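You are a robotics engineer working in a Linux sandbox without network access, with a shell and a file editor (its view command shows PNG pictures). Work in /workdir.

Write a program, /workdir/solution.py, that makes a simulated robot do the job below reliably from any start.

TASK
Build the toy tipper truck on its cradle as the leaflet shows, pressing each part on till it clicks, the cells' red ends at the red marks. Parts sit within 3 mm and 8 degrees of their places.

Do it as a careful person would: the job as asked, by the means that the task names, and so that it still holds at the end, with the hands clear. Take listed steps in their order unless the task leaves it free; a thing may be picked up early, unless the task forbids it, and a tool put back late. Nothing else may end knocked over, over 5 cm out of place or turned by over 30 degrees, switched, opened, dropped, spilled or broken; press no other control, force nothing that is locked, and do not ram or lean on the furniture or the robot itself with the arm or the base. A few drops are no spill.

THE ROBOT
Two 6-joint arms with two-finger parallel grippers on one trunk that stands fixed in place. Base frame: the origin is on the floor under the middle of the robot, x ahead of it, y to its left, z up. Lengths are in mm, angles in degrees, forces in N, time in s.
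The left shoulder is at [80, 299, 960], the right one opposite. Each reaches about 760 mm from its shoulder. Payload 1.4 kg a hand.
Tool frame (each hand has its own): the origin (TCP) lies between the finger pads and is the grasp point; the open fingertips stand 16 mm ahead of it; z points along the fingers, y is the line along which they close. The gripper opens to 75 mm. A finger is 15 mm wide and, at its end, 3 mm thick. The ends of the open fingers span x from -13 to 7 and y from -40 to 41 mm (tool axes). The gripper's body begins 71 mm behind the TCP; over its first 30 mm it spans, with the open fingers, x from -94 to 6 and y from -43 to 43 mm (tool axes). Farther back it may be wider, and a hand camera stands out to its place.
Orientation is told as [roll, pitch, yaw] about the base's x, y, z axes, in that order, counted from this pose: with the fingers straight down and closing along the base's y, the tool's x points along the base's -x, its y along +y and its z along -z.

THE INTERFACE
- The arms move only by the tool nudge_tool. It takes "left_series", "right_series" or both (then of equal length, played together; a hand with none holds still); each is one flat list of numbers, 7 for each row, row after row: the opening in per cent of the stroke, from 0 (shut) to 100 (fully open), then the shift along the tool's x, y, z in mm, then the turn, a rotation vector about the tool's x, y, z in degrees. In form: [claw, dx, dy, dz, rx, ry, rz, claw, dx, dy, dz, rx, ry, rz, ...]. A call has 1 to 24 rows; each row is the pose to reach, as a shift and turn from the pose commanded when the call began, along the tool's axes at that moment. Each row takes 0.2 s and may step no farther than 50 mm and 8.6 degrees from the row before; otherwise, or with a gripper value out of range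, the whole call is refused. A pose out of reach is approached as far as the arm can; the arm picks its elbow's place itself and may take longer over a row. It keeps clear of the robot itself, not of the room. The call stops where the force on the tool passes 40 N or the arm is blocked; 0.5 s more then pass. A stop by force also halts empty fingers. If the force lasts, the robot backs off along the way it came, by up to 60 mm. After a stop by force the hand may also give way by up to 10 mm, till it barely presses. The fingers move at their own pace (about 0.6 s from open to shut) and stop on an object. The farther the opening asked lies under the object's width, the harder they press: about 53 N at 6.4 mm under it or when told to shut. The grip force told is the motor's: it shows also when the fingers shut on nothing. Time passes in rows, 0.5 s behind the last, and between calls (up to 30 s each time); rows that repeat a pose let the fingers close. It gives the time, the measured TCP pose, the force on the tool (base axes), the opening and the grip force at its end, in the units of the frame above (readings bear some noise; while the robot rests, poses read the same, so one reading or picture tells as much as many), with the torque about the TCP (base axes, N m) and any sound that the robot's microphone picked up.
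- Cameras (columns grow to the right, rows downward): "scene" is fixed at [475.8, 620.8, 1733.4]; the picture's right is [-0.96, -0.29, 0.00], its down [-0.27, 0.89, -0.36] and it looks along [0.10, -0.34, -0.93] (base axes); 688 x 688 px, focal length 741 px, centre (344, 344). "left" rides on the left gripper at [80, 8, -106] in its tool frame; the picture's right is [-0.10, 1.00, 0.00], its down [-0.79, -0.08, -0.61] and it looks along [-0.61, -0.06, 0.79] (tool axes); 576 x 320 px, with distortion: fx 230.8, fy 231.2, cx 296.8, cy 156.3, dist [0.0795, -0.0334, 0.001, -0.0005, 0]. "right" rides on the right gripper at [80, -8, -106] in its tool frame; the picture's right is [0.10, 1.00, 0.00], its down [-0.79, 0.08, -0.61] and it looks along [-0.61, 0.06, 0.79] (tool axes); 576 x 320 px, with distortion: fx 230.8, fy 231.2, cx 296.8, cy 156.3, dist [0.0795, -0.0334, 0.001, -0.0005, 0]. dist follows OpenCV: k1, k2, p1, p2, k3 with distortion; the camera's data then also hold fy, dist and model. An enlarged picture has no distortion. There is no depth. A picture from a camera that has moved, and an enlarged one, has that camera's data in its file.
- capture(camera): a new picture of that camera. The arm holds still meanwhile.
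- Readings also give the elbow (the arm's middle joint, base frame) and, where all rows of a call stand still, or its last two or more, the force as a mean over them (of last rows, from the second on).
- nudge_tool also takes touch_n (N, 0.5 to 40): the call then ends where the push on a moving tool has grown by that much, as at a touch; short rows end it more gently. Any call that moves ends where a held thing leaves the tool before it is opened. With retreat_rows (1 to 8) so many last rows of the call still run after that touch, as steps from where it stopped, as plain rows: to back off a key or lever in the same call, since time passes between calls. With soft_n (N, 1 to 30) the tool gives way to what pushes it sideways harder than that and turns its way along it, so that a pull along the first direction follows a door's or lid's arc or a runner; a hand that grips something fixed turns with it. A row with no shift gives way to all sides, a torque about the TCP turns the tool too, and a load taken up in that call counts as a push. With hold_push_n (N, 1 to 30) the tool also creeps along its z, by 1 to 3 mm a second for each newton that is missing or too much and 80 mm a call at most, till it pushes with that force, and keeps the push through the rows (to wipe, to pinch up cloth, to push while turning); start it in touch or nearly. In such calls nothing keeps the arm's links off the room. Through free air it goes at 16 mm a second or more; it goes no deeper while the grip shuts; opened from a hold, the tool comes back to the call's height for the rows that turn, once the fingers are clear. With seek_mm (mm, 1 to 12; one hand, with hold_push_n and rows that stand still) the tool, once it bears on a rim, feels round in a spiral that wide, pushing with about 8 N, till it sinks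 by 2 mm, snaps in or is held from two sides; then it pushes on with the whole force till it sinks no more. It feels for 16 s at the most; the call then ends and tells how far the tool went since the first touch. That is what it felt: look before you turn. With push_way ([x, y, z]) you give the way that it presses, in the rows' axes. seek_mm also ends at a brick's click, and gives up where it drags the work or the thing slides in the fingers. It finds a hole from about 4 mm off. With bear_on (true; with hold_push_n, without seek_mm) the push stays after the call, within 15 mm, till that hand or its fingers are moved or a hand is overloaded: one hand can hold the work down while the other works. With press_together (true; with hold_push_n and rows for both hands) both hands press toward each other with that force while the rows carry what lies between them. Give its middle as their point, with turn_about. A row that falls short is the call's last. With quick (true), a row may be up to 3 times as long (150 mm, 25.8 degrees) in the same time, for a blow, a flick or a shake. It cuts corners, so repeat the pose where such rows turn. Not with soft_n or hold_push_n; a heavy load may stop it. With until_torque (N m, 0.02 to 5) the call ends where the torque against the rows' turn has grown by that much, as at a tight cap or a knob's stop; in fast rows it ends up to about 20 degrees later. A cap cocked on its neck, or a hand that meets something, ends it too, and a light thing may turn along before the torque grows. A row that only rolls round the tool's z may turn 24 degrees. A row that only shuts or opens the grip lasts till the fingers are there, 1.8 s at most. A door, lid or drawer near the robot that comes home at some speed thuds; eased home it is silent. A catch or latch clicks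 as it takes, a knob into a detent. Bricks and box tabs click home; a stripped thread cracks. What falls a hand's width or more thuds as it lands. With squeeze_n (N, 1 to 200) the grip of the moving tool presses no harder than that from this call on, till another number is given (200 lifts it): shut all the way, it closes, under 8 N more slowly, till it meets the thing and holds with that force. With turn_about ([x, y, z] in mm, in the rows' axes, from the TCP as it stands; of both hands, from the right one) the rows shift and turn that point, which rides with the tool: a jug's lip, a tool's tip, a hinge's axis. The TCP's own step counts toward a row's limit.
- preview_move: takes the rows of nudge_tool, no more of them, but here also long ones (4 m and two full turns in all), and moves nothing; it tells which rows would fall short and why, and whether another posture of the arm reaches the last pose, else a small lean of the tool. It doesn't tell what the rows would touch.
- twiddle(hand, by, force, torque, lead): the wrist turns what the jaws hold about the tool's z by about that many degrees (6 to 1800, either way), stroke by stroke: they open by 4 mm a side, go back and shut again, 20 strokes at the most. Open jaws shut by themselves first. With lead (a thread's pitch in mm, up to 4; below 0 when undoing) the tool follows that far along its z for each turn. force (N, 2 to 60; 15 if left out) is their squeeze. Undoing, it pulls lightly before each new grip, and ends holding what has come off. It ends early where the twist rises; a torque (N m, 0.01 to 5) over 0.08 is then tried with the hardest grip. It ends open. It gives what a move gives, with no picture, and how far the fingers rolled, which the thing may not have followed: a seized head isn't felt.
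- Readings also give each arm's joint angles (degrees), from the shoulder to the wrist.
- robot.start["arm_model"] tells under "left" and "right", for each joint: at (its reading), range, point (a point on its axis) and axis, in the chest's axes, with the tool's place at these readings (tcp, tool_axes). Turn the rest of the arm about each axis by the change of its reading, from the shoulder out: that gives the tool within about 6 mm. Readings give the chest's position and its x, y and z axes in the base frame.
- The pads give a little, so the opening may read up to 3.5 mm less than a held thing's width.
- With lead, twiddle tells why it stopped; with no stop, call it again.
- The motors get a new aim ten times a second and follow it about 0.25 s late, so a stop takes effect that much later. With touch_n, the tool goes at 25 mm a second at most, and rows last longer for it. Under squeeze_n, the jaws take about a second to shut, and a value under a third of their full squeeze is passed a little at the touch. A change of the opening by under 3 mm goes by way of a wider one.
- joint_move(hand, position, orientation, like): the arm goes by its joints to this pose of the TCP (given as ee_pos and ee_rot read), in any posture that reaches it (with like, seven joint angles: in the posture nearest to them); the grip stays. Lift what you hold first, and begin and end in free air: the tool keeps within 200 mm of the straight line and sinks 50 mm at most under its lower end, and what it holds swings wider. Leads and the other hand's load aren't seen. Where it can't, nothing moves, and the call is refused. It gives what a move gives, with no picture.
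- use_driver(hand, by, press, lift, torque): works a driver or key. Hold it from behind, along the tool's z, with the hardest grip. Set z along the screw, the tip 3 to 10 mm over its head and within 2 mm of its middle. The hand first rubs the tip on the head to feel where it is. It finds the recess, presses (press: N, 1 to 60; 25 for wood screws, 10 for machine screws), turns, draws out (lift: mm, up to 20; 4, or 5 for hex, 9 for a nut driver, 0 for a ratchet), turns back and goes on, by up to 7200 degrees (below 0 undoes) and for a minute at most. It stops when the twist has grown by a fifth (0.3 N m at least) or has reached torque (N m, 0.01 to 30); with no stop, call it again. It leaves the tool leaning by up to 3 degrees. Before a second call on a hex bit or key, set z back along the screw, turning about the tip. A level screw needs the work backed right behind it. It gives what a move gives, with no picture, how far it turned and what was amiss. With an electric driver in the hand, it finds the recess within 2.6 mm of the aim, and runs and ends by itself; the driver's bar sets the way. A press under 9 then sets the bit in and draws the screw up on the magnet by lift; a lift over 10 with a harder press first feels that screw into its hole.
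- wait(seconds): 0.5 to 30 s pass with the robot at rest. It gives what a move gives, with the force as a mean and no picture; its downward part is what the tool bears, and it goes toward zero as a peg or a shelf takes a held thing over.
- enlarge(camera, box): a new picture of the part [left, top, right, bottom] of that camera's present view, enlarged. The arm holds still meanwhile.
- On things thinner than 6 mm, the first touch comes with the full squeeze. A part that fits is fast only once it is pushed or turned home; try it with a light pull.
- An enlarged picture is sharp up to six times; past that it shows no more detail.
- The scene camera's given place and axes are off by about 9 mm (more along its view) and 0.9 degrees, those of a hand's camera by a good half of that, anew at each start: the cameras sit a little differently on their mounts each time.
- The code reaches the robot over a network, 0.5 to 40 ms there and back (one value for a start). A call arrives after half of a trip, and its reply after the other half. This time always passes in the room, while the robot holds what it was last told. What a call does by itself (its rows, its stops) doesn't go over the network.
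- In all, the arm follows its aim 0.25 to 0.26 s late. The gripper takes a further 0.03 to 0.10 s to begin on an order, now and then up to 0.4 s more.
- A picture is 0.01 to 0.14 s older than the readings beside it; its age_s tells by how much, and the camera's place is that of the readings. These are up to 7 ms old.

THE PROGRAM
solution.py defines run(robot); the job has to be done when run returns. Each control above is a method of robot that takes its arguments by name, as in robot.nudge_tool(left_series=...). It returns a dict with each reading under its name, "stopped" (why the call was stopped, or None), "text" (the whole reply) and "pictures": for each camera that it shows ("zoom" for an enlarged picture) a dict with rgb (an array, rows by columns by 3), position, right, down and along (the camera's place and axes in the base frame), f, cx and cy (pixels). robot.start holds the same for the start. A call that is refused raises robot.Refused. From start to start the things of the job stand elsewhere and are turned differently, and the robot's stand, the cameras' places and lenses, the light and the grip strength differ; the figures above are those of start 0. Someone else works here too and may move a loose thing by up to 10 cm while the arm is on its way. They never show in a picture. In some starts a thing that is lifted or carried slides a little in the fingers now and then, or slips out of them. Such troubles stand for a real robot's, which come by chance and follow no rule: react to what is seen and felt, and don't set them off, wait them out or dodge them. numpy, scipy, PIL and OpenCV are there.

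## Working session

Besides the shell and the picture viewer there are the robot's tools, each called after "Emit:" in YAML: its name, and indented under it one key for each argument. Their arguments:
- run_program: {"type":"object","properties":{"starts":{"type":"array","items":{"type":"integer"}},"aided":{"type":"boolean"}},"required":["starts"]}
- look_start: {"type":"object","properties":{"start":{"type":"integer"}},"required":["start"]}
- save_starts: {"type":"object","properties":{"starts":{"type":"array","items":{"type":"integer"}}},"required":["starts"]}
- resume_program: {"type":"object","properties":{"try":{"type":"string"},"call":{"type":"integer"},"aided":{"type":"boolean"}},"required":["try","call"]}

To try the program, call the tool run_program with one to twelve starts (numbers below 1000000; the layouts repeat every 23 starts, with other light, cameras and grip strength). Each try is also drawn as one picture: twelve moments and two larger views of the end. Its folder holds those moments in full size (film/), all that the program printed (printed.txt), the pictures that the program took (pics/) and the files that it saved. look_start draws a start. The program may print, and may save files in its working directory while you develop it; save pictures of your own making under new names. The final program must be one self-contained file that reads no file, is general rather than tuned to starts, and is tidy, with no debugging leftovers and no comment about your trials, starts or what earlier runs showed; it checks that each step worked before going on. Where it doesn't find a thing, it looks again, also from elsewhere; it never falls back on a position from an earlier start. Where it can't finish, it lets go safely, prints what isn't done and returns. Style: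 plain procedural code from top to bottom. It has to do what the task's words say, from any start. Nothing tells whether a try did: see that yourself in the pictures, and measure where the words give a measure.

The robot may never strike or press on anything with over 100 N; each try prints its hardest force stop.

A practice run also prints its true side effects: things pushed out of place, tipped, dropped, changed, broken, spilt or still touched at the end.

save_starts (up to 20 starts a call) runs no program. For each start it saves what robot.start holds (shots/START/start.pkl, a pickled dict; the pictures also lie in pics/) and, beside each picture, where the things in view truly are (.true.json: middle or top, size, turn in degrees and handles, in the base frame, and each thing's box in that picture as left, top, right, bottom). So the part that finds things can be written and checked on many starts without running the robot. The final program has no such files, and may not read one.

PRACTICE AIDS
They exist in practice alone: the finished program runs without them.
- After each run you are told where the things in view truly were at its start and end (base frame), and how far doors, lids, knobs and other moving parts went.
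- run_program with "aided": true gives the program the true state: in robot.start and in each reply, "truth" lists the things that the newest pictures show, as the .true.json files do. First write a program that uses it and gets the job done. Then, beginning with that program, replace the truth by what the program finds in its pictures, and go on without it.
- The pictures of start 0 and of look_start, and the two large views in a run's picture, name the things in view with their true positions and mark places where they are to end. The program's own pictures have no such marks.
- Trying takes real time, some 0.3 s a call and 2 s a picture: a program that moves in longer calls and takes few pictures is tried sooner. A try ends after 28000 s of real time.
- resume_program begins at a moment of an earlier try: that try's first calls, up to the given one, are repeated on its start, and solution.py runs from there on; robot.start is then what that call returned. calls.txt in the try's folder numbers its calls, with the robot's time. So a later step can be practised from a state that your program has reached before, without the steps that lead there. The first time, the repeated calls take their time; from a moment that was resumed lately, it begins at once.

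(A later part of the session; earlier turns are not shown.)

```bash
cd /workdir && wc -l src/*.py dev/*.py && cat src/0_head.py src/1_shapes.py src/2_parts.py
```

```text
    70 src/0_head.py
    99 src/1_shapes.py
   133 src/2_parts.py
   248 src/3_see.py
   181 src/4_arm.py
   117 src/5_look.py
   206 src/6_plan.py
   104 src/7_survey.py
   259 src/8_job.py
    60 src/9_run.py
     8 dev/b1.py
    12 dev/b2.py
    28 dev/b3.py
    57 dev/ba.py
    27 dev/base0.py
    38 dev/cal0.py
    21 dev/d1.py
    26 dev/d2.py
    36 dev/dd.py
    59 dev/e1.py
   331 dev/e1x.py
    59 dev/e2.py
    49 dev/e3.py
     6 dev/ed.py
   272 dev/geo.py
     7 dev/h0.py
    15 dev/h1.py
    24 dev/h2.py
    54 dev/h3.py
    18 dev/h4.py
    25 dev/h5.py
    14 dev/h6.py
    30 dev/j0.py
    64 dev/j1.py
     9 dev/j2.py
    77 dev/j3.py
    37 dev/kin0.py
    79 dev/models.py
    10 dev/o1.py
     9 dev/o2.py
    17 dev/o3.py
    64 dev/pm.py
     1 dev/r.py
    12 dev/r1.py
     8 dev/sh.py
    22 dev/t1.py
    65 dev/wrap.py
    30 dev/x1.py
    26 dev/x2.py
    41 dev/x3.py
  3264 total
"""Builds the toy tipper truck on its cradle with the left arm.

Lengths are in mm and angles in degrees. Places are told in the cradle's frame: the origin lies on the
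table under the cradle's middle, x points to the truck's front, y to the leaflet and z up.
"""
from types import SimpleNamespace

import cv2
import numpy as np
from scipy.spatial import ConvexHull, cKDTree
from scipy.spatial.transform import Rotation

# ---------------------------------------------------------------- poses (4 x 4 matrices)


def shift(x=0.0, y=0.0, z=0.0):
    pose = np.eye(4)
    pose[:3, 3] = x, y, z
    return pose


def turn(x=0.0, y=0.0, z=0.0):
    pose = np.eye(4)
    pose[:3, :3] = Rotation.from_euler("xyz", [x, y, z], degrees=True).as_matrix()
    return pose


def from_axes(origin, *axes):
    pose = shift(*origin)
    pose[:3, :3] = Rotation.from_matrix(np.transpose(axes)).as_matrix()
    return pose


def from_six(six):
    """Pose from a shift and a rotation vector."""
    pose = shift(*six[:3])
    pose[:3, :3] = cv2.Rodrigues(np.radians(np.array(six[3:], float)))[0]
    return pose


def to_six(pose):
    return np.concatenate([pose[..., :3, 3], Rotation.from_matrix(pose[..., :3, :3]).as_rotvec(degrees=True)], -1)


def inv(pose):
    return np.linalg.inv(pose)


def apply(pose, points):
    places = pose[:3, 3] if pose.ndim == 2 else pose[:, None, :3, 3]
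    return np.asarray(points, float) @ np.swapaxes(pose[..., :3, :3], -1, -2) + places


def gap(goal, pose):
    """The shift and the turn that take a pose to a goal, along the axes that both are told in."""
    return np.concatenate([(goal - pose)[..., :3, 3], to_six(goal @ inv(pose))[..., 3:]], -1)


def heading(pose):
    return np.degrees(np.arctan2(pose[1, 0], pose[0, 0]))


def wrap(angle, period=360):
    return (angle + period / 2) % period - period / 2


def length(vector):
    return np.linalg.norm(vector, axis=-1)


# ---------------------------------------------------------------- shapes: lists of convex solids


def box(x0, x1, y0, y1, z0, z1, bevel=0.0):
    cuts = bevel * (1 - np.eye(3)) if bevel else np.zeros((1, 3))
    return np.array([(x, y, z) for a, b, c in cuts for x in (x0 + a, x1 - a)
                     for y in (y0 + b, y1 - b) for z in (z0 + c, z1 - c)], float)


def prism(axis, a0, a1, outline):
    """An outline in the two other coordinates, drawn out along an axis."""
    return np.array([np.insert(np.array(p, float), axis, a) for a in (a0, a1) for p in outline])


def round_bar(axis, centre, *rings):
    """A solid of revolution; each ring is (place along the axis, radius)."""
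    angles = np.arange(20) * np.pi / 10
    circle = np.c_[np.cos(angles), np.sin(angles)] * 1.008
    return np.vstack([np.insert(centre + r * circle, axis, a, 1) for a, r in rings])


def mirrored(*solids, by=(1, -1, 1)):
    return list(solids) + [s * by for s in solids]


def shape(solids):
    """Edges with the normals of their two faces, and the bounding planes of each solid."""
    ends, normals, planes, first = [], [], [], 0
    for points in solids:
        hull = ConvexHull(points)
        for face, neighbours in enumerate(hull.neighbors):
            for corner, other in enumerate(neighbours):
                pair = hull.equations[[face, other], :3]
                if face < other and pair[0] @ pair[1] < 0.9999:
                    ends.append(np.delete(hull.simplices[face], corner) + first)
                    normals.append(pair)
        planes.append(np.unique(hull.equations.round(4), axis=0))
        first += len(points)
    return SimpleNamespace(solids=solids, corners=np.vstack(solids), ends=np.array(ends),
                           normals=np.array(normals), planes=planes)


def skin(solids, spacing):
    """Points about that far apart on the surfaces of solids."""
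    points = []
    for solid in solids:
        for corners in solid[ConvexHull(solid).simplices]:
            steps = int(1.5 * length(corners - np.roll(corners, 1, 0)).max() / spacing) + 1
            a, b = np.triu_indices(steps + 1)
            points.append(np.c_[a, b - a, steps - b] @ corners / steps)
    points = np.vstack(list(solids) + points)
    return points[np.unique((points // spacing).astype(int), axis=0, return_index=True)[1]]


def distance(points, form, most):
    """How far points lie outside a shape (below 0: inside), told up to a greatest distance."""
    result = np.full(points.shape[:-1], float(most))
    near = ((points > form.corners.min(0) - most) & (points < form.corners.max(0) + most)).all(-1)
    points, least = points[near], result[near]
    for solid, planes in zip(form.solids, form.planes):
        outside = length(np.maximum(solid.min(0) - points, points - solid.max(0)).clip(0))
        some = np.flatnonzero(outside <= least.clip(0))
        apart = (points[some] @ planes[:, :3].T + planes[:, 3]).max(1)
        least[some] = np.minimum(least[some], np.where(apart > 0, np.maximum(apart, outside[some]), apart))
    result[near] = least
    return result


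def edge_points(form, eye, spacing):
    """Points on the creases and outlines that face the eye, and the directions of their edges."""
    a, b = form.corners[form.ends.T]
    front = np.einsum("eki,ei->ek", form.normals, eye - a) > 0
    crease = np.einsum("ei,ei->e", form.normals[:, 0], form.normals[:, 1]) < 0.9
    shown = np.flatnonzero((front[:, 0] != front[:, 1]) | (crease & front[:, 0]))
    span = length(np.cross(b - a, eye - a)) / length(eye - (a + b) / 2) ** 2
    count = np.minimum(span[shown] / spacing + shown * 0.618 % 1, 200).astype(int)
    edges = np.repeat(shown, count)
    order = np.arange(len(edges)) - np.repeat(np.cumsum(count) - count, count)
    along = (b - a)[edges]
    return a[edges] + along * ((order + 0.5) / np.repeat(count, count))[:, None], along / length(along)[:, None]


def hidden(points, eye, form):
    """Which points a shape hides from the eye, all in the shape's frame."""
    result = np.zeros(len(points), bool)
    rays = eye - points
    for solid, planes in zip(form.solids, form.planes):
        middle = solid.mean(0)
        near = length(np.cross(rays, middle - points)) < length(solid - middle).max() * length(rays)
        near = np.flatnonzero(near & ~result)
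        depth = points[near] @ planes[:, :3].T + planes[:, 3] + 0.08
        rate = rays[near] @ planes[:, :3].T
        cross = -depth / np.where(abs(rate) < 1e-9, 1e-9, rate)
        enter = np.where(rate <= -1e-9, cross, 0).max(1, initial=0)
        leave = np.where(rate > -1e-9, cross, 1).min(1, initial=1)
        result[near] = enter < leave
    return result


# ---------------------------------------------------------------- the things of the job


def cradle_solids():
    end_lip = prism(1, -20, 20, [(90.6, 40), (90.6, 43.6), (92.5, 45.8), (97.4, 45.8), (97.4, 40)])
    side_lip = prism(0, -30.1, 30.1, [(28.1, 39.2), (28.1, 44.2), (29.6, 46.9), (33.2, 46.9), (33.2, 39.2)])
    block = box(-97.4, 97.4, -26, 26, -2, 40, 1)
    block[:, 2] = block[:, 2].clip(0)
    return ([block] + mirrored(end_lip, box(97.4, 119, -11.9, 11.9, 0, 2.8), by=(-1, 1, 1))
            + mirrored(side_lip, box(-30.1, 30.1, 25, 33.2, 0, 39.2)))


def bay_solids():
    """One half of the battery bay: an end wall with its red mark and contacts, a plus sign and ribs."""
    ribs = [prism(0, 15, 21.1, [(10.6 + s * 4.3, 3), (10.6 + s * 4.3, 9.8), (10.6 + s * 9.4, 15), (10.6 + s * 9.4, 3)])
            for s in (1, -1)]
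    return [box(26, 29, -19.7, 19.7, 3, 20.8), box(25.9, 29.1, -17.6, -3.6, 20.8, 21.4),
            box(6, 13, -11.3, -9.9, 8.9, 9.1), box(8.8, 10.2, -14.1, -7.1, 8.9, 9.1)
            ] + mirrored(box(25.7, 26, 6.5, 14.7, 11.8, 20.1), *ribs)


def chassis_solids():
    def wall(x0, x1, notch0, notch1):
        return prism(1, 24, 27, [(x0, 3), (x0, 18 - 4 * notch0), (x0 + 2.5 * notch0, 18),
                                 (x1 - 2.5 * notch1, 18), (x1, 18 - 4 * notch1), (x1, 3)])

    def post(x, y, top):
        return [round_bar(2, (x, y), (3, 3.65), (top, 3.65)),
                round_bar(2, (x, y), (top, 2.2), (top + 4.8, 2.2), (top + 6, 1))]

    def guide(x0, x1, y):
        return prism(0, x0, x1, [(y, 3), (y, 8), (y + 2, 11), (y + 2.5, 11), (y + 2.5, 3)])

    solids = [box(-90, 90, -26.8, 26.8, 0, 3), box(90, 96.1, -29, 29, 7, 16, 1)]
    solids += mirrored(box(87, 90, -24, 24, 3, 18), by=(-1, 1, 1))
    solids += mirrored(wall(-90, -64, 0, 1), wall(-60, -44, 1, 0), wall(42, 58, 0, 1), wall(62, 90, 1, 0),
                       box(-44, 42, 24, 27, 3, 11.8), box(-64, -60, 24, 27, 3, 8.2), box(58, 62, 24, 27, 3, 8.2),
                       guide(52, 57, 15.5), guide(63, 68, 15.5), guide(-74.3, -67, 13.7), guide(-57.2, -52, 13.7),
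                       box(-11, 31.8, 6.9, 14.3, 3, 8.9), *post(-23, 19, 28))
    solids += post(-82, 0, 28) + post(46, 0, 18) + post(80, 0, 18)
    return solids + [solid + [10.5, 0, 0] for solid in mirrored(*bay_solids(), by=(-1, -1, 1))]


def axle_solids():
    return [box(-7.9, 7.9, -15, 15, 0, 14, 1.2), round_bar(1, (0, 7), (-38.6, 1.45), (38.6, 1.45))]


def gearbox_solids():
    motor = round_bar(0, (0, 13.5), (10, 9.2), (35, 9.2))
    motor[:, 2] = motor[:, 2].clip(6.6, 20.4)
    return [box(-13, 10, -13, 13, 0, 23.2, 1.2), box(10, 24.2, -10.8, 10.8, 0, 2.8), motor,
            round_bar(1, (0, 7), (-13.3, 4.1), (13.3, 4.1)), round_bar(1, (0, 7), (-38.6, 1.45), (38.6, 1.45))]


def cell_solids():
    return [round_bar(0, (0, 0), (x0, r), (x1, r)) for x0, x1, r in ((-25, 12, 6.96), (12, 23.4, 6.96), (23.4, 25, 2.45))]


def cover_solids():
    tongue = prism(0, -25, 25, [(21.2, 17.4), (21.2, 0), (21.7, 0), (23.5, 3), (23.5, 17.4)])
    return [box(-29, 29, -27, 27, 17.4, 19.7)] + mirrored(box(-29, 29, 23.5, 27, 4.8, 17.4), tongue)


def wheel_solids():
    """The hole is in the face toward +y; the other face shows a rim and a hub."""
    return [round_bar(1, (0, 0), (-y0, r), (y1, r))
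            for y0, y1, r in ((7.87, 7.87, 21.8), (7.97, 7.97, 12.92), (8.1, 0, 11), (8.2, 0, 4.3), (0, 8.1, 2.7))]


def cab_solids():
    body = prism(1, -26, 26, [(-24, 6.1), (-24, 49.9), (15.2, 49.9), (23, 25.8), (23, 6.1)])
    window = prism(1, 26, 26.2, [(-17, 29.1), (-17, 44.9), (12, 44.9), (17, 29.1)])
    windscreen = prism(1, -22, 22, [(22, 28.8), (16.5, 45.8), (16.7, 45.8), (22.2, 28.8)])
    peg = round_bar(2, (-5, 0), (49.9, 2.4), (54.8, 2.4), (55.8, 1.4))
    return [body, peg, windscreen, box(23, 23.3, -11, 11, 9.8, 21.8)] + mirrored(window, box(-24, 23, 23.5, 26, 0, 6.1))


def bed_solids():
    side = prism(1, 25.9, 29, [(-61, 9.4), (-61, 26), (43, 41.8), (61, 41.8), (61, 9.4)])
    return [box(-61, 61, -29, 29, 6.6, 9.4), box(58.1, 61, -25.9, 25.9, 9.4, 41.8),
            box(-61, -58.1, -25.9, 25.9, 9.4, 26)] + mirrored(side)


def beacon_solids():
    return [round_bar(2, (0, 0), (0, 8), (11.8, 8), (15.8, 6.5))]


def finger_solids(width):
    tip = [(6.5, -0.1, 16), (6.5, 2.9, 16), (-6.5, -0.1, 14.5), (-6.5, 2.4, 14.5)]
    knee = [(6.9, 0.8, -11.3), (6.9, 7.45, -11.3), (-29.1, 0.8, -11.3), (-29.1, 3.8, -11.3)]
    root = [(7, 3.15, -49.2), (7, 23.25, -49.2), (-62.3, 3.15, -49.2), (-62.3, 6.2, -49.2)]
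    return mirrored(*(np.array(ring) + [0, width / 2, 0] for ring in (tip + knee, knee + root)))


def carriage_solids(width):
    return mirrored(box(-65, 7.5, width / 2 + 2, width / 2 + 27, -70, -49))


def kind(solids, spots, rest=0.0, period=360):
    """spots: coloured points, the first one over the origin. rest: the origin's height as the thing
    lies ready. period: the turn about z after which it looks the same."""
    form = shape(solids)
    return SimpleNamespace(form=form, skin=skin(solids, 5), spots=spots, rest=rest, period=period,
                           low=form.corners.min(0), high=form.corners.max(0))


def patch(colour, xs, ys, *zs):
    return [(colour, (x, y, z)) for x in xs for y in ys for z in zs]


KINDS = dict(
    cradle=kind(cradle_solids(), patch("cream", (0, -85, 85), (0, -18, 18), 40), period=180),
    chassis=kind(chassis_solids(), patch("dark", (0, -78, -45, 70), (0, -16, 16), 10)
                 + patch("light", (93,), (-22, -8, 8, 22), 16)),
    axle=kind(axle_solids(), patch("light", (0, -4, 4), (0, -10, 10), 14), period=180),
    gearbox=kind(gearbox_solids(), patch("dark", (0, -7), (0, -7, 7), 23) + patch("light", (16, 22), (-2, 2), 20)),
    cell=kind(cell_solids(), patch("green", (0, -10, -18), (0,), 4) + patch("red", (17, 20), (0,), 4), rest=12.5),
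    cover=kind(cover_solids(), patch("white", (0, -23, 23), (0, -21, 21), 20), period=180),
    wheel=kind(wheel_solids(), patch("black", (0,), (0, -3, 3), 21) + patch("black", (-14, 14), (-3, 3), 16)
               + patch("yellow", (-6, 6), (-8, 8), -3, 3), rest=27.5),
    cab=kind(cab_solids(), patch("yellow", (0, -18, 10), (0, -20, 20), 50) + patch("dark", (20,), (-12, 0, 12), 38)
             + patch("yellow", (-24,), (-12, 0, 12), 38)),
    bed=kind(bed_solids(), patch("red", (0, -50, 50), (0, -20, 20), 22)),
    beacon=kind(beacon_solids(), patch("orange", (0, -4, 4), (0, -4, 4), 12), period=1),
    holder=kind([box(-48, 48, -32, 32, 0, 5.5)], []),
)
PARTS = ["chassis", "axle", "gearbox"] + 2 * ["cell"] + ["cover"] + 4 * ["wheel"] + ["cab", "bed", "beacon"]

# Ranges of hue, saturation and value, in pictures that are balanced to give the cradle its own colour.
CRADLE_COLOUR = np.array([220, 215, 160])
COLOURS = dict(cream=(25, 95, 0.1, 0.6, 0.4, 1), yellow=(32, 62, 0.45, 1, 0.25, 1), orange=(8, 38, 0.5, 1, 0.35, 1),
               red=(-25, 14, 0.4, 1, 0.2, 1), green=(95, 175, 0.25, 1, 0.12, 1), white=(-60, 300, 0, 0.25, 0.55, 1),
               light=(-60, 300, 0, 0.26, 0.48, 1), dark=(-60, 300, 0, 0.15, 0, 0.45), black=(-60, 300, 0, 0.2, 0, 0.28))
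```

```bash
cd /workdir && cat src/3_see.py src/4_arm.py
```

```text
# ---------------------------------------------------------------- fitting shapes to pictures

BINS = 12


def find_edges(rgb):
    """Sub-pixel edge points of a picture, the angles of their normals and their strengths."""
    image = cv2.GaussianBlur(rgb.astype(np.float32), (0, 0), 1.0)
    gx, gy = (cv2.Sobel(image, -1, dx, 1 - dx) / 8 for dx in (1, 0))
    xx, xy, yy = (cv2.GaussianBlur(m.mean(2), (0, 0), 0.6) for m in (gx * gx, gx * gy, gy * gy))
    angle = np.arctan2(2 * xy, xx - yy) / 2
    strength = np.sqrt(np.hypot(xx - yy, 2 * xy))
    floor = np.maximum(2.2 * np.percentile(strength, 40), 0.5 + 0.007 * image.mean(2))
    rows, cols = np.indices(strength.shape, np.float32)
    nx, ny = np.cos(angle), np.sin(angle)
    ahead, behind = (cv2.remap(strength, cols + s * nx, rows + s * ny, cv2.INTER_LINEAR) for s in (1, -1))
    ridge = (strength > floor) & (strength > ahead) & (strength >= behind)
    ridge[:2] = ridge[-2:] = ridge[:, :2] = ridge[:, -2:] = False
    off = (ahead - behind)[ridge] / (2 * (2 * strength - ahead - behind)[ridge])
    places = np.c_[cols[ridge] + off * nx[ridge], rows[ridge] + off * ny[ridge]] + 0.5
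    return places, angle[ridge], (strength / floor)[ridge]


def edge_keys(pixels, angles):
    return np.c_[pixels, 4 * np.cos(2 * angles), 4 * np.sin(2 * angles)]


def make_view(picture, balance=1):
    places, angles, strengths = find_edges(picture["rgb"])
    return SimpleNamespace(rgb=picture["rgb"], size=np.array(picture["rgb"].shape[1::-1]), f=picture["f"],
                           centre=np.array([picture["cx"], picture["cy"]]),
                           pose=from_axes(*(picture[k] for k in ("position", "right", "down", "along"))),
                           places=places, angles=angles, strengths=strengths,
                           tree=cKDTree(edge_keys(places, angles)), balance=balance, blockers=[], maps={})


def project(view, points):
    local = apply(inv(view.pose), points)
    return view.centre + view.f * local[..., :2] / np.maximum(local[..., 2:], 1)


def cells_of(view, pixels):
    """Rows and columns of pixels; those outside the picture fall on its rim."""
    return tuple(pixels[..., k].clip(0, view.size[k] - 1).astype(int) for k in (1, 0))


def colour_map(view, colour):
    if colour not in view.maps:
        balanced = (view.rgb / 255 * view.balance).clip(0, 1).astype(np.float32)
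        hsv = cv2.cvtColor(cv2.GaussianBlur(balanced, (0, 0), 0.8), cv2.COLOR_RGB2HSV)
        hsv[..., 0] = (hsv[..., 0] + 60) % 360 - 60
        hsv[..., 1] *= np.minimum(hsv[..., 2] / 0.33, 1)
        mask = ((hsv >= COLOURS[colour][::2]) & (hsv <= np.add(COLOURS[colour][1::2], 0.001))).all(2)
        mask[[0, -1]] = mask[:, [0, -1]] = False
        view.maps[colour] = mask
    return view.maps[colour]


def edge_map(view, width):
    """For each direction, how much nearer each pixel is to such an edge than its surroundings are."""
    if width not in view.maps:
        layers = []
        for k in range(BINS):
            near = abs(wrap(view.angles - k * np.pi / BINS, np.pi)) < 0.27
            layer = 0
            for least in (1, 3):
                free = np.ones(view.rgb.shape[:2], np.uint8)
                free[cells_of(view, view.places[near & (view.strengths > least)])] = 0
                distance = np.minimum(cv2.distanceTransform(free, cv2.DIST_L2, 3), 10 * width)
                layer = layer + np.exp(-0.5 * (distance / width) ** 2) / 2
            layer -= 0.7 * cv2.blur(layer, (int(8 * width) + 9,) * 2)
            layer[[0, -1]] = layer[:, [0, -1]] = 0
            layers.append(layer)
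        view.maps[width] = np.array(layers)
    return view.maps[width]


def in_sight(view, points, blockers):
    """The numbers of the points that lie in the picture and behind none of the blockers."""
    pixels = project(view, points)
    keep = np.flatnonzero(((pixels > 3) & (pixels < view.size - 3)).all(1))
    for form, place in blockers:
        keep = keep[~hidden(apply(inv(place), points[keep]), apply(inv(place), view.pose[:3, 3]), form)]
    return keep


def visible_edges(form, pose, view):
    """Points about 4 pixels apart on the edges that a view shows, and their directions (shape's frame)."""
    points, along = edge_points(form, apply(inv(pose), view.pose[:3, 3]), 4 / view.f)
    keep = in_sight(view, apply(pose, points), view.blockers + [(form, pose)])
    return points[keep], along[keep]


def image_edges(view, points, along):
    """Pixels of edge points and the angles of their edges' normals in the picture."""
    pixels = project(view, points)
    tangent = project(view, points + 0.1 * along) - pixels
    return pixels, np.arctan2(tangent[..., 0], -tangent[..., 1])


def match_edges(view, pixels, angles):
    """For each edge point: its normal, the miss along it to the nearest like edge of the picture, and how
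    far off that edge is. An edge of the picture counts only for the nearest of two that run side by side."""
    normals = np.c_[np.cos(angles), np.sin(angles)]
    keys = edge_keys(pixels, angles)
    apart, index = view.tree.query(keys)
    miss = ((view.places[index] - pixels) * normals).sum(1)
    hits = pixels + normals * miss[:, None]
    rivals = cKDTree(keys).query(edge_keys(hits, angles), k=4)[1].clip(0, len(keys) - 1)
    offset = hits[:, None] - pixels[rivals]
    across = abs((offset * normals[rivals]).sum(2))
    beside = (length(offset) ** 2 - across ** 2 < 7) & (abs(np.cos(angles[rivals] - angles[:, None])) > 0.95)
    taken = (beside & (across + 0.3 < abs(miss)[:, None])).any(1)
    return normals, miss, np.where(taken, 99, apart)


def pixel_rates(view, place, state, points):
    pixels = project(view, apply(place(state), points))
    return np.stack([(project(view, apply(place(state + 0.01 * e), points)) - pixels) / 0.01
                     for e in np.eye(len(state))], -1)


def direction_bins(angles):
    return np.rint(angles * BINS / np.pi).astype(int) % BINS


def search(place, count, sights):
    """The best states of a swarm that narrows down on maps of the pictures' edges."""
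    rng, start, seen = np.random.default_rng(0), np.zeros(count), []
    pose = place(start)
    for form, view in sights:
        points, along = visible_edges(form, pose, view)
        some = rng.permutation(len(points))[:350]
        pixels, angles = image_edges(view, apply(pose, points[some]), along[some] @ pose[:3, :3].T)
        seen.append((view, pixels, pixel_rates(view, place, start, points[some]), direction_bins(angles)))
    rates = np.vstack([s[2] for s in seen]).reshape(-1, count)
    if len(rates) < 20:
        return []
    sensitivity = rates.T @ rates / len(rates)
    swarm = rng.normal(size=(3000, count)) * 1.2
    for width in [w for w in (8, 5, 3) if w ** 2 < np.trace(sensitivity)] + [2, 1.3]:
        score = -1.5 * (swarm ** 2).sum(1)
        for view, pixels, rate, bins in seen:
            moved = pixels + (swarm @ rate.reshape(-1, count).T).reshape(len(swarm), -1, 2)
            score += edge_map(view, width)[(bins, *cells_of(view, moved))].sum(1)
        best = swarm[np.argsort(-score)[:100]]
        spread = np.linalg.cholesky(np.linalg.inv(sensitivity / (0.5 * width) ** 2 + 4 * np.eye(count)))
        swarm = np.vstack([best, np.repeat(best, 12, 0) + rng.normal(size=(1200, count)) @ spread.T])
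    chosen = []
    for state in best:
        if all((state - other) @ sensitivity @ (state - other) > 4 for other in chosen):
            chosen.append(state)
    return chosen[:3]


def refine(place, state, sights):
    """Least squares on the distances to the pictures' edges."""
    for widths in ((2.5, 2, 1.5, 1.2), (1.2, 1, 0.8, 0.8, 0.8)):
        seen = [(view, *visible_edges(form, place(state), view)) for form, view in sights]
        for width in widths:
            information, pull, found, pose = np.eye(len(state)), -state, np.zeros(0), place(state)
            for view, points, along in (s for s in seen if len(s[1]) > 4):
                pixels, angles = image_edges(view, apply(pose, points), along @ pose[:3, :3].T)
                normals, miss, apart = match_edges(view, pixels, angles)
                rates = np.einsum("ni,nik->nk", normals, pixel_rates(view, place, state, points))
                scale = view.f / length(apply(pose, points) - view.pose[:3, 3])
                width_here = width * np.maximum(1, 0.4 * scale)
                fits = (apart < 2 + 2 * width_here) / (1 + (miss / width_here) ** 2) ** 2
                weight = fits / (0.6 + (0.6 * scale) ** 2)
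                information += (rates.T * weight) @ rates
                pull = pull + rates.T @ (weight * miss)
                found = np.r_[found, fits * (apart < 2 + width_here)]
            state = state + np.linalg.solve(information, pull)
    return SimpleNamespace(pose=place(state), state=state, information=information, count=len(found),
                           share=(found.sum() - 0.5 * state @ state) / max(len(found), 30))


def fit(sights, pose, spread, pivot=None):
    """Fit one pose to pairs of a shape and a view. spread: how far it may be off along and about the pivot's axes,
    as six figures or as the columns of a matrix. The result's share tells how much of its edges is there."""
    pivot = pose if pivot is None else pivot
    axes = spread if np.ndim(spread) == 2 else np.diag(spread)[:, np.array(spread) > 0]
    rest = inv(pivot) @ pose

    def place(state):
        return pivot @ from_six(axes @ state) @ rest

    starts = [np.zeros(axes.shape[1])] + search(place, axes.shape[1], sights)
    return max((refine(place, state, sights) for state in starts), key=lambda result: result.share)


def facing_spots(view, name, pose):
    """The colours and places (in its frame) of those spots of a thing that it doesn't hide from the view."""
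    colours, spots = (np.array(column) for column in zip(*KINDS[name].spots))
    eye = apply(inv(pose), view.pose[:3, 3])
    facing = ~hidden(spots + 6 * eye / length(eye), eye, KINDS[name].form)
    return colours[facing], spots[facing]


def colour_share(view, name, pose):
    """How many of a thing's coloured spots show, less how much of its main colour lies all round it."""
    colours, spots = facing_spots(view, name, pose)
    pixels = project(view, apply(pose, spots))
    shown = [colour_map(view, colours[k])[cells_of(view, pixels[k])]
             for k in in_sight(view, apply(pose, spots), view.blockers)]
    outline = cv2.convexHull(project(view, apply(pose, KINDS[name].form.corners)).astype(np.float32))[:, 0]
    outward = outline - outline.mean(0)
    around = outline + outward / length(outward)[:, None] * 5 * view.f / length((pose - view.pose)[:3, 3])
    main_colour = colour_map(view, KINDS[name].spots[0][0])
    return np.sum(shown) / max(len(shown), 1) - 0.5 * main_colour[cells_of(view, around)].mean()


def detect(view, name, places, count):
    """The likeliest poses of a kind of thing that lies upright near any of these places, with their scores."""
    thing = KINDS[name]
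    places = places[colour_map(view, thing.spots[0][0])[cells_of(view, project(view, places + thing.spots[0][1]))]]
    if not len(places):
        return []
    above = np.array([0.01, 0.01, 2000.0])
    points, along = edge_points(thing.form, above, 0.0005)
    some = np.random.default_rng(0).permutation(np.flatnonzero(~hidden(points, above, thing.form)))[:90]
    rated = []
    for angle in np.arange(0, thing.period, 7.5):
        turned = turn(z=angle)
        shown = np.mean([colour_map(view, colour)[cells_of(view, project(view, places + apply(turned, spot)))]
                         for colour, spot in zip(*facing_spots(view, name, shift(*places.mean(0)) @ turned))], 0)
        likely = shown > 0.62
        pixels, angles = image_edges(view, places[likely, None] + apply(turned, points[some]), apply(turned, along[some]))
        score = edge_map(view, 2)[(direction_bins(angles), *cells_of(view, pixels))].mean(1) + 0.7 * shown[likely]
        rated.append(np.c_[score, places[likely], np.full(len(score), angle)])
    rated, results = np.vstack(rated), []
    while len(rated) and len(results) < 5 + 2 * count:
        best = rated[rated[:, 0].argmax()]
        rated = rated[(length(rated[:, 1:3] - best[1:3]) > 14) | (abs(wrap(rated[:, 4] - best[4], thing.period)) > 50)]
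        result = fit([(thing.form, view)], shift(*best[1:4]) @ turn(z=best[4]), (3, 3, 0, 0, 0, 5 * (thing.period > 1)))
        results.append((result.share + colour_share(view, name, result.pose), result.pose))
    return best_apart(results)[:count]


def best_apart(results):
    """Scored poses from the best down, without those that lie at the place of a better one."""
    chosen = []
    for score, pose in sorted(results, key=lambda result: -result[0]):
        if all(length((pose - other)[:2, 3]) > 13 for _, other in chosen):
            chosen.append((score, pose))
    return chosen


# ---------------------------------------------------------------- the arm

JOINTS = [0, 1, 3, 4, 5, 6]
STIFFNESS = np.array([80, 80, 80, 10, 10, 10])  # N m for each radian
SLIDING = np.array([0.2, 0.95, 0.7, 0.55, 0.33, 0.3])  # how far friction holds a moving joint behind its command
STICKING = np.array([0.3, 1.2, 1.25, 0.9, 0.5, 0.45])  # and a resting one
STROKE = 75
DOWN = np.array([0.0, 0, -1])


class Trouble(Exception):
    """A step went otherwise than it should."""


def make_arm(start, side):
    model = start["arm_model"][side]
    chest = np.subtract(start[side + "_ee_pos"], model["tcp"])
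    points, axes = np.array(model["point"])[JOINTS] + chest, np.array(model["axis"])[JOINTS]
    axes /= length(axes)[:, None]
    twists = np.zeros((6, 4, 4))
    twists[:, :3, :3], twists[:, :3, 3] = np.cross(np.eye(3), axes[:, None]), np.cross(points, axes)
    return SimpleNamespace(points=points, axes=axes, twists=twists, at=np.array(model["at"])[JOINTS],
                           limits=np.array(model["range"])[JOINTS].T,
                           tool=from_axes(model["tcp"] + chest, *model["tool_axes"]))


def forward(arm, joints):
    """Tool poses in the base frame for joint angles, and how the tool shifts and turns with each joint."""
    angles = np.radians(joints - arm.at)[..., None, None]
    links = np.eye(4) + np.sin(angles) * arm.twists + (1 - np.cos(angles)) * (arm.twists @ arm.twists)
    for k in range(1, 6):
        links[..., k, :, :] = links[..., k - 1, :, :] @ links[..., k, :, :]
    poses = links[..., 5, :, :] @ arm.tool
    axes, points = ((links[..., :3, :3] @ v[..., None])[..., 0] for v in (arm.axes, arm.points))
    levers = poses[..., None, :3, 3] - points - links[..., :3, 3]
    return poses, np.swapaxes(np.concatenate([np.radians(np.cross(axes, levers)), axes], -1), -1, -2)


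def solve(arm, goals, joints):
    """Joint angles for tool poses in the base frame, and how far they keep from the joints' ends."""
    weights = np.array([1, 1, 1, 3, 3, 3])
    joints = np.broadcast_to(joints, goals.shape[:-2] + (6,))
    for _ in range(22):
        poses, rates = forward(arm, joints)
        miss, rates = gap(goals, poses) * weights, rates * weights[:, None]
        if length(miss).max() < 0.01:
            break
        across = np.swapaxes(rates, -1, -2)
        step = np.linalg.solve(across @ rates + 0.02 * np.eye(6), across @ miss[..., None])[..., 0]
        joints = joints + step * np.minimum(1, 30 / abs(step).max(-1, keepdims=True).clip(1e-9))
        joints[..., 2], joints[..., 5] = joints[..., 2].clip(18), wrap(joints[..., 5])
    room = np.minimum(joints - arm.limits[0] - [0, 0, 20, 0, 8, 0], arm.limits[1] - [0, 0, 0, 0, 8, 0] - joints)
    return joints, np.where(length(miss) < 0.1, room.min(-1), -99)


def tool_pose(job, joints=None, errors=None):
    """Where the tool truly is. errors: of the six joint readings, of the base's pose and of the tool's."""
    errors = job.errors if errors is None else errors
    read = forward(job.arm, (job.joints if joints is None else joints) + errors[:6])[0]
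    return from_six(errors[6:12]) @ job.base @ read @ from_six(errors[12:])


def reach(job, goals, near=None):
    """The joint readings at which the tool truly has these poses, and the room left in the joints."""
    goals = inv(from_six(job.errors[6:12]) @ job.base) @ goals @ inv(from_six(job.errors[12:]))
    if near is None:
        near = np.tile([0.0, 40, 70, 40, 90, 0], goals.shape[:-2] + (1,))
        outward = goals[..., :3, 3] - 150 * goals[..., :3, 2] - job.arm.points[0]
        near[..., 0] = -np.degrees(np.arctan2(outward[..., 1], outward[..., 0]))
    joints, room = solve(job.arm, goals, near)
    return joints - job.errors[:6], room


def take_readings(job, reply):
    read = shift(*reply["left_ee_pos"]) @ turn(*reply["left_ee_rot"]) @ turn(y=180)
    joints = np.array(reply["left_joint angles"])[JOINTS]
    job.joints = solve(job.arm, read, joints)[0] if abs(joints[2] - 14) > 8 else joints
    job.width, job.reply = reply["left_width"], reply
    job.force = job.base[:3, :3] @ reply.get("left_mean force", reply["left_wrist_force"])


def send(job, commands, touching=False, **options):
    """Play joint commands as rows, with more rows put in where the steps are long."""
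    rows = []
    for last, command in zip([job.command] + list(commands), commands):
        step = to_six(inv(forward(job.arm, last)[0]) @ forward(job.arm, command)[0])
        count = int(max(length(step[:3]) / 35, length(step[3:]) / 6.5, abs(command - last).max() / 6)) + 1
        rows += list(np.linspace(last, command, count + 1)[1:].clip(job.arm.limits[0] + 1, job.arm.limits[1] - 1))
    for first in range(0, len(rows), 20):
        part = np.array(rows[first:first + 20])
        steps = to_six(inv(forward(job.arm, job.command)[0]) @ forward(job.arm, part)[0])
        series = np.c_[np.full(len(part), np.clip(100 * job.opening / STROKE, 0, 100)), steps]
        take_readings(job, job.robot.nudge_tool(left_series=series.ravel().tolist(), **options))
        job.command = part[-1]
        check_reply(job, touching)


def check_reply(job, touching=False):
    """Note a click. A lost part is trouble, and so is a stop, unless the hand was meant to touch something."""
    job.clicked = job.clicked or "snap" in job.reply["text"]
    if job.reply["stopped"]:
        job.command = job.joints
    if job.held and ("left the tool" in str(job.reply["stopped"]) or job.width < job.held_width / 3):
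        thing, job.held = job.held, None
        thing.lost = True
        raise Trouble(f"the {thing.name} left the fingers")
    if job.reply["stopped"] and not touching:
        raise Trouble(job.reply["stopped"])


def jump(job, joints):
    """Go to joint angles through free air. Afterwards the commanded pose is known exactly."""
    pose = forward(job.arm, joints)[0] @ turn(y=180)
    angles = Rotation.from_matrix(pose[:3, :3]).as_euler("xyz", degrees=True)
    try:
        take_readings(job, job.robot.joint_move(hand="left", position=pose[:3, 3].tolist(), orientation=angles.tolist(),
                                                like=np.insert(joints, 2, 0).tolist()))
    except job.robot.Refused:
        return send(job, [joints])
    job.command = joints
    check_reply(job)


def leads(job, path):
    """How far the commands must run ahead of a path for the joints to follow it in spite of friction."""
    lead, result = (job.command - job.joints).clip(-STICKING, STICKING), []
    turned = job.joints
    for joints in path:
        moving = abs(joints - turned) > 0.04
        lead = np.where(moving, np.sign(joints - turned) * SLIDING, lead)
        turned = np.where(moving, joints, turned)
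        result.append(lead)
    return np.array(result)


def follow(job, path, **options):
    send(job, path + leads(job, path), **options)


def line(job, start, goal, near, step):
    """Joint angles along the straight way from one tool pose to another, as far as it lies within reach."""
    way = to_six(inv(start) @ goal)
    count = int(max(length(way[:3]), 4 * length(way[3:])) / step) + 1
    joints, room = reach(job, np.array([start @ from_six(way * (k + 1) / count) for k in range(count)]), near)
    if room[-1] < -3.5:
        raise Trouble("the hand can't reach there")
    return joints[room >= -3.5]


def glide(job, goal):
    follow(job, line(job, tool_pose(job), goal, job.joints, 10))


def settle(job, goal, way, across, along):
    """Come to a pose along a way, anew and with a corrected lead till it is met that well across and along it.
    Joints that would stick take a run-up first. Gives the lead of the commands over the joints."""
    path = line(job, shift(*-way * [12, 12, 26]) @ goal, goal, job.joints, 7)
    motion = path[-1] - path[0]
    sense = np.where(abs(motion) > 0.1, np.sign(motion), 1)
    run_up = path[0] - sense * (2.4 * STICKING - abs(motion)).clip(0)
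    lead = 0.8 * SLIDING * sense
    for gain, leeway in ((0.6, 1), (0.4, 1.2), (0.3, 1.4), (0.3, 1.8), (0.3, 2.2), (0, 1)):
        send(job, np.vstack([path[0], run_up, run_up, path[0], path]) + lead)
        miss = gap(goal, tool_pose(job))[:3]
        if length(np.cross(miss, way)) < across * leeway and abs(miss @ way) < along * leeway:
            break
        lead = lead + gain * (path[-1] - job.joints).clip(-STICKING, STICKING)
    return lead


def jaws(job, opening, **options):
    job.opening = opening
    send(job, [job.command], **options)


def push_lead(job, joints, force):
    """How far the commands must run ahead of the soft joints for the tool to push with a force."""
    rates = np.degrees(forward(job.arm, joints)[1][:3]) / 1000
    return np.degrees(rates.T @ job.base[:3, :3].T @ force / STIFFNESS)
```

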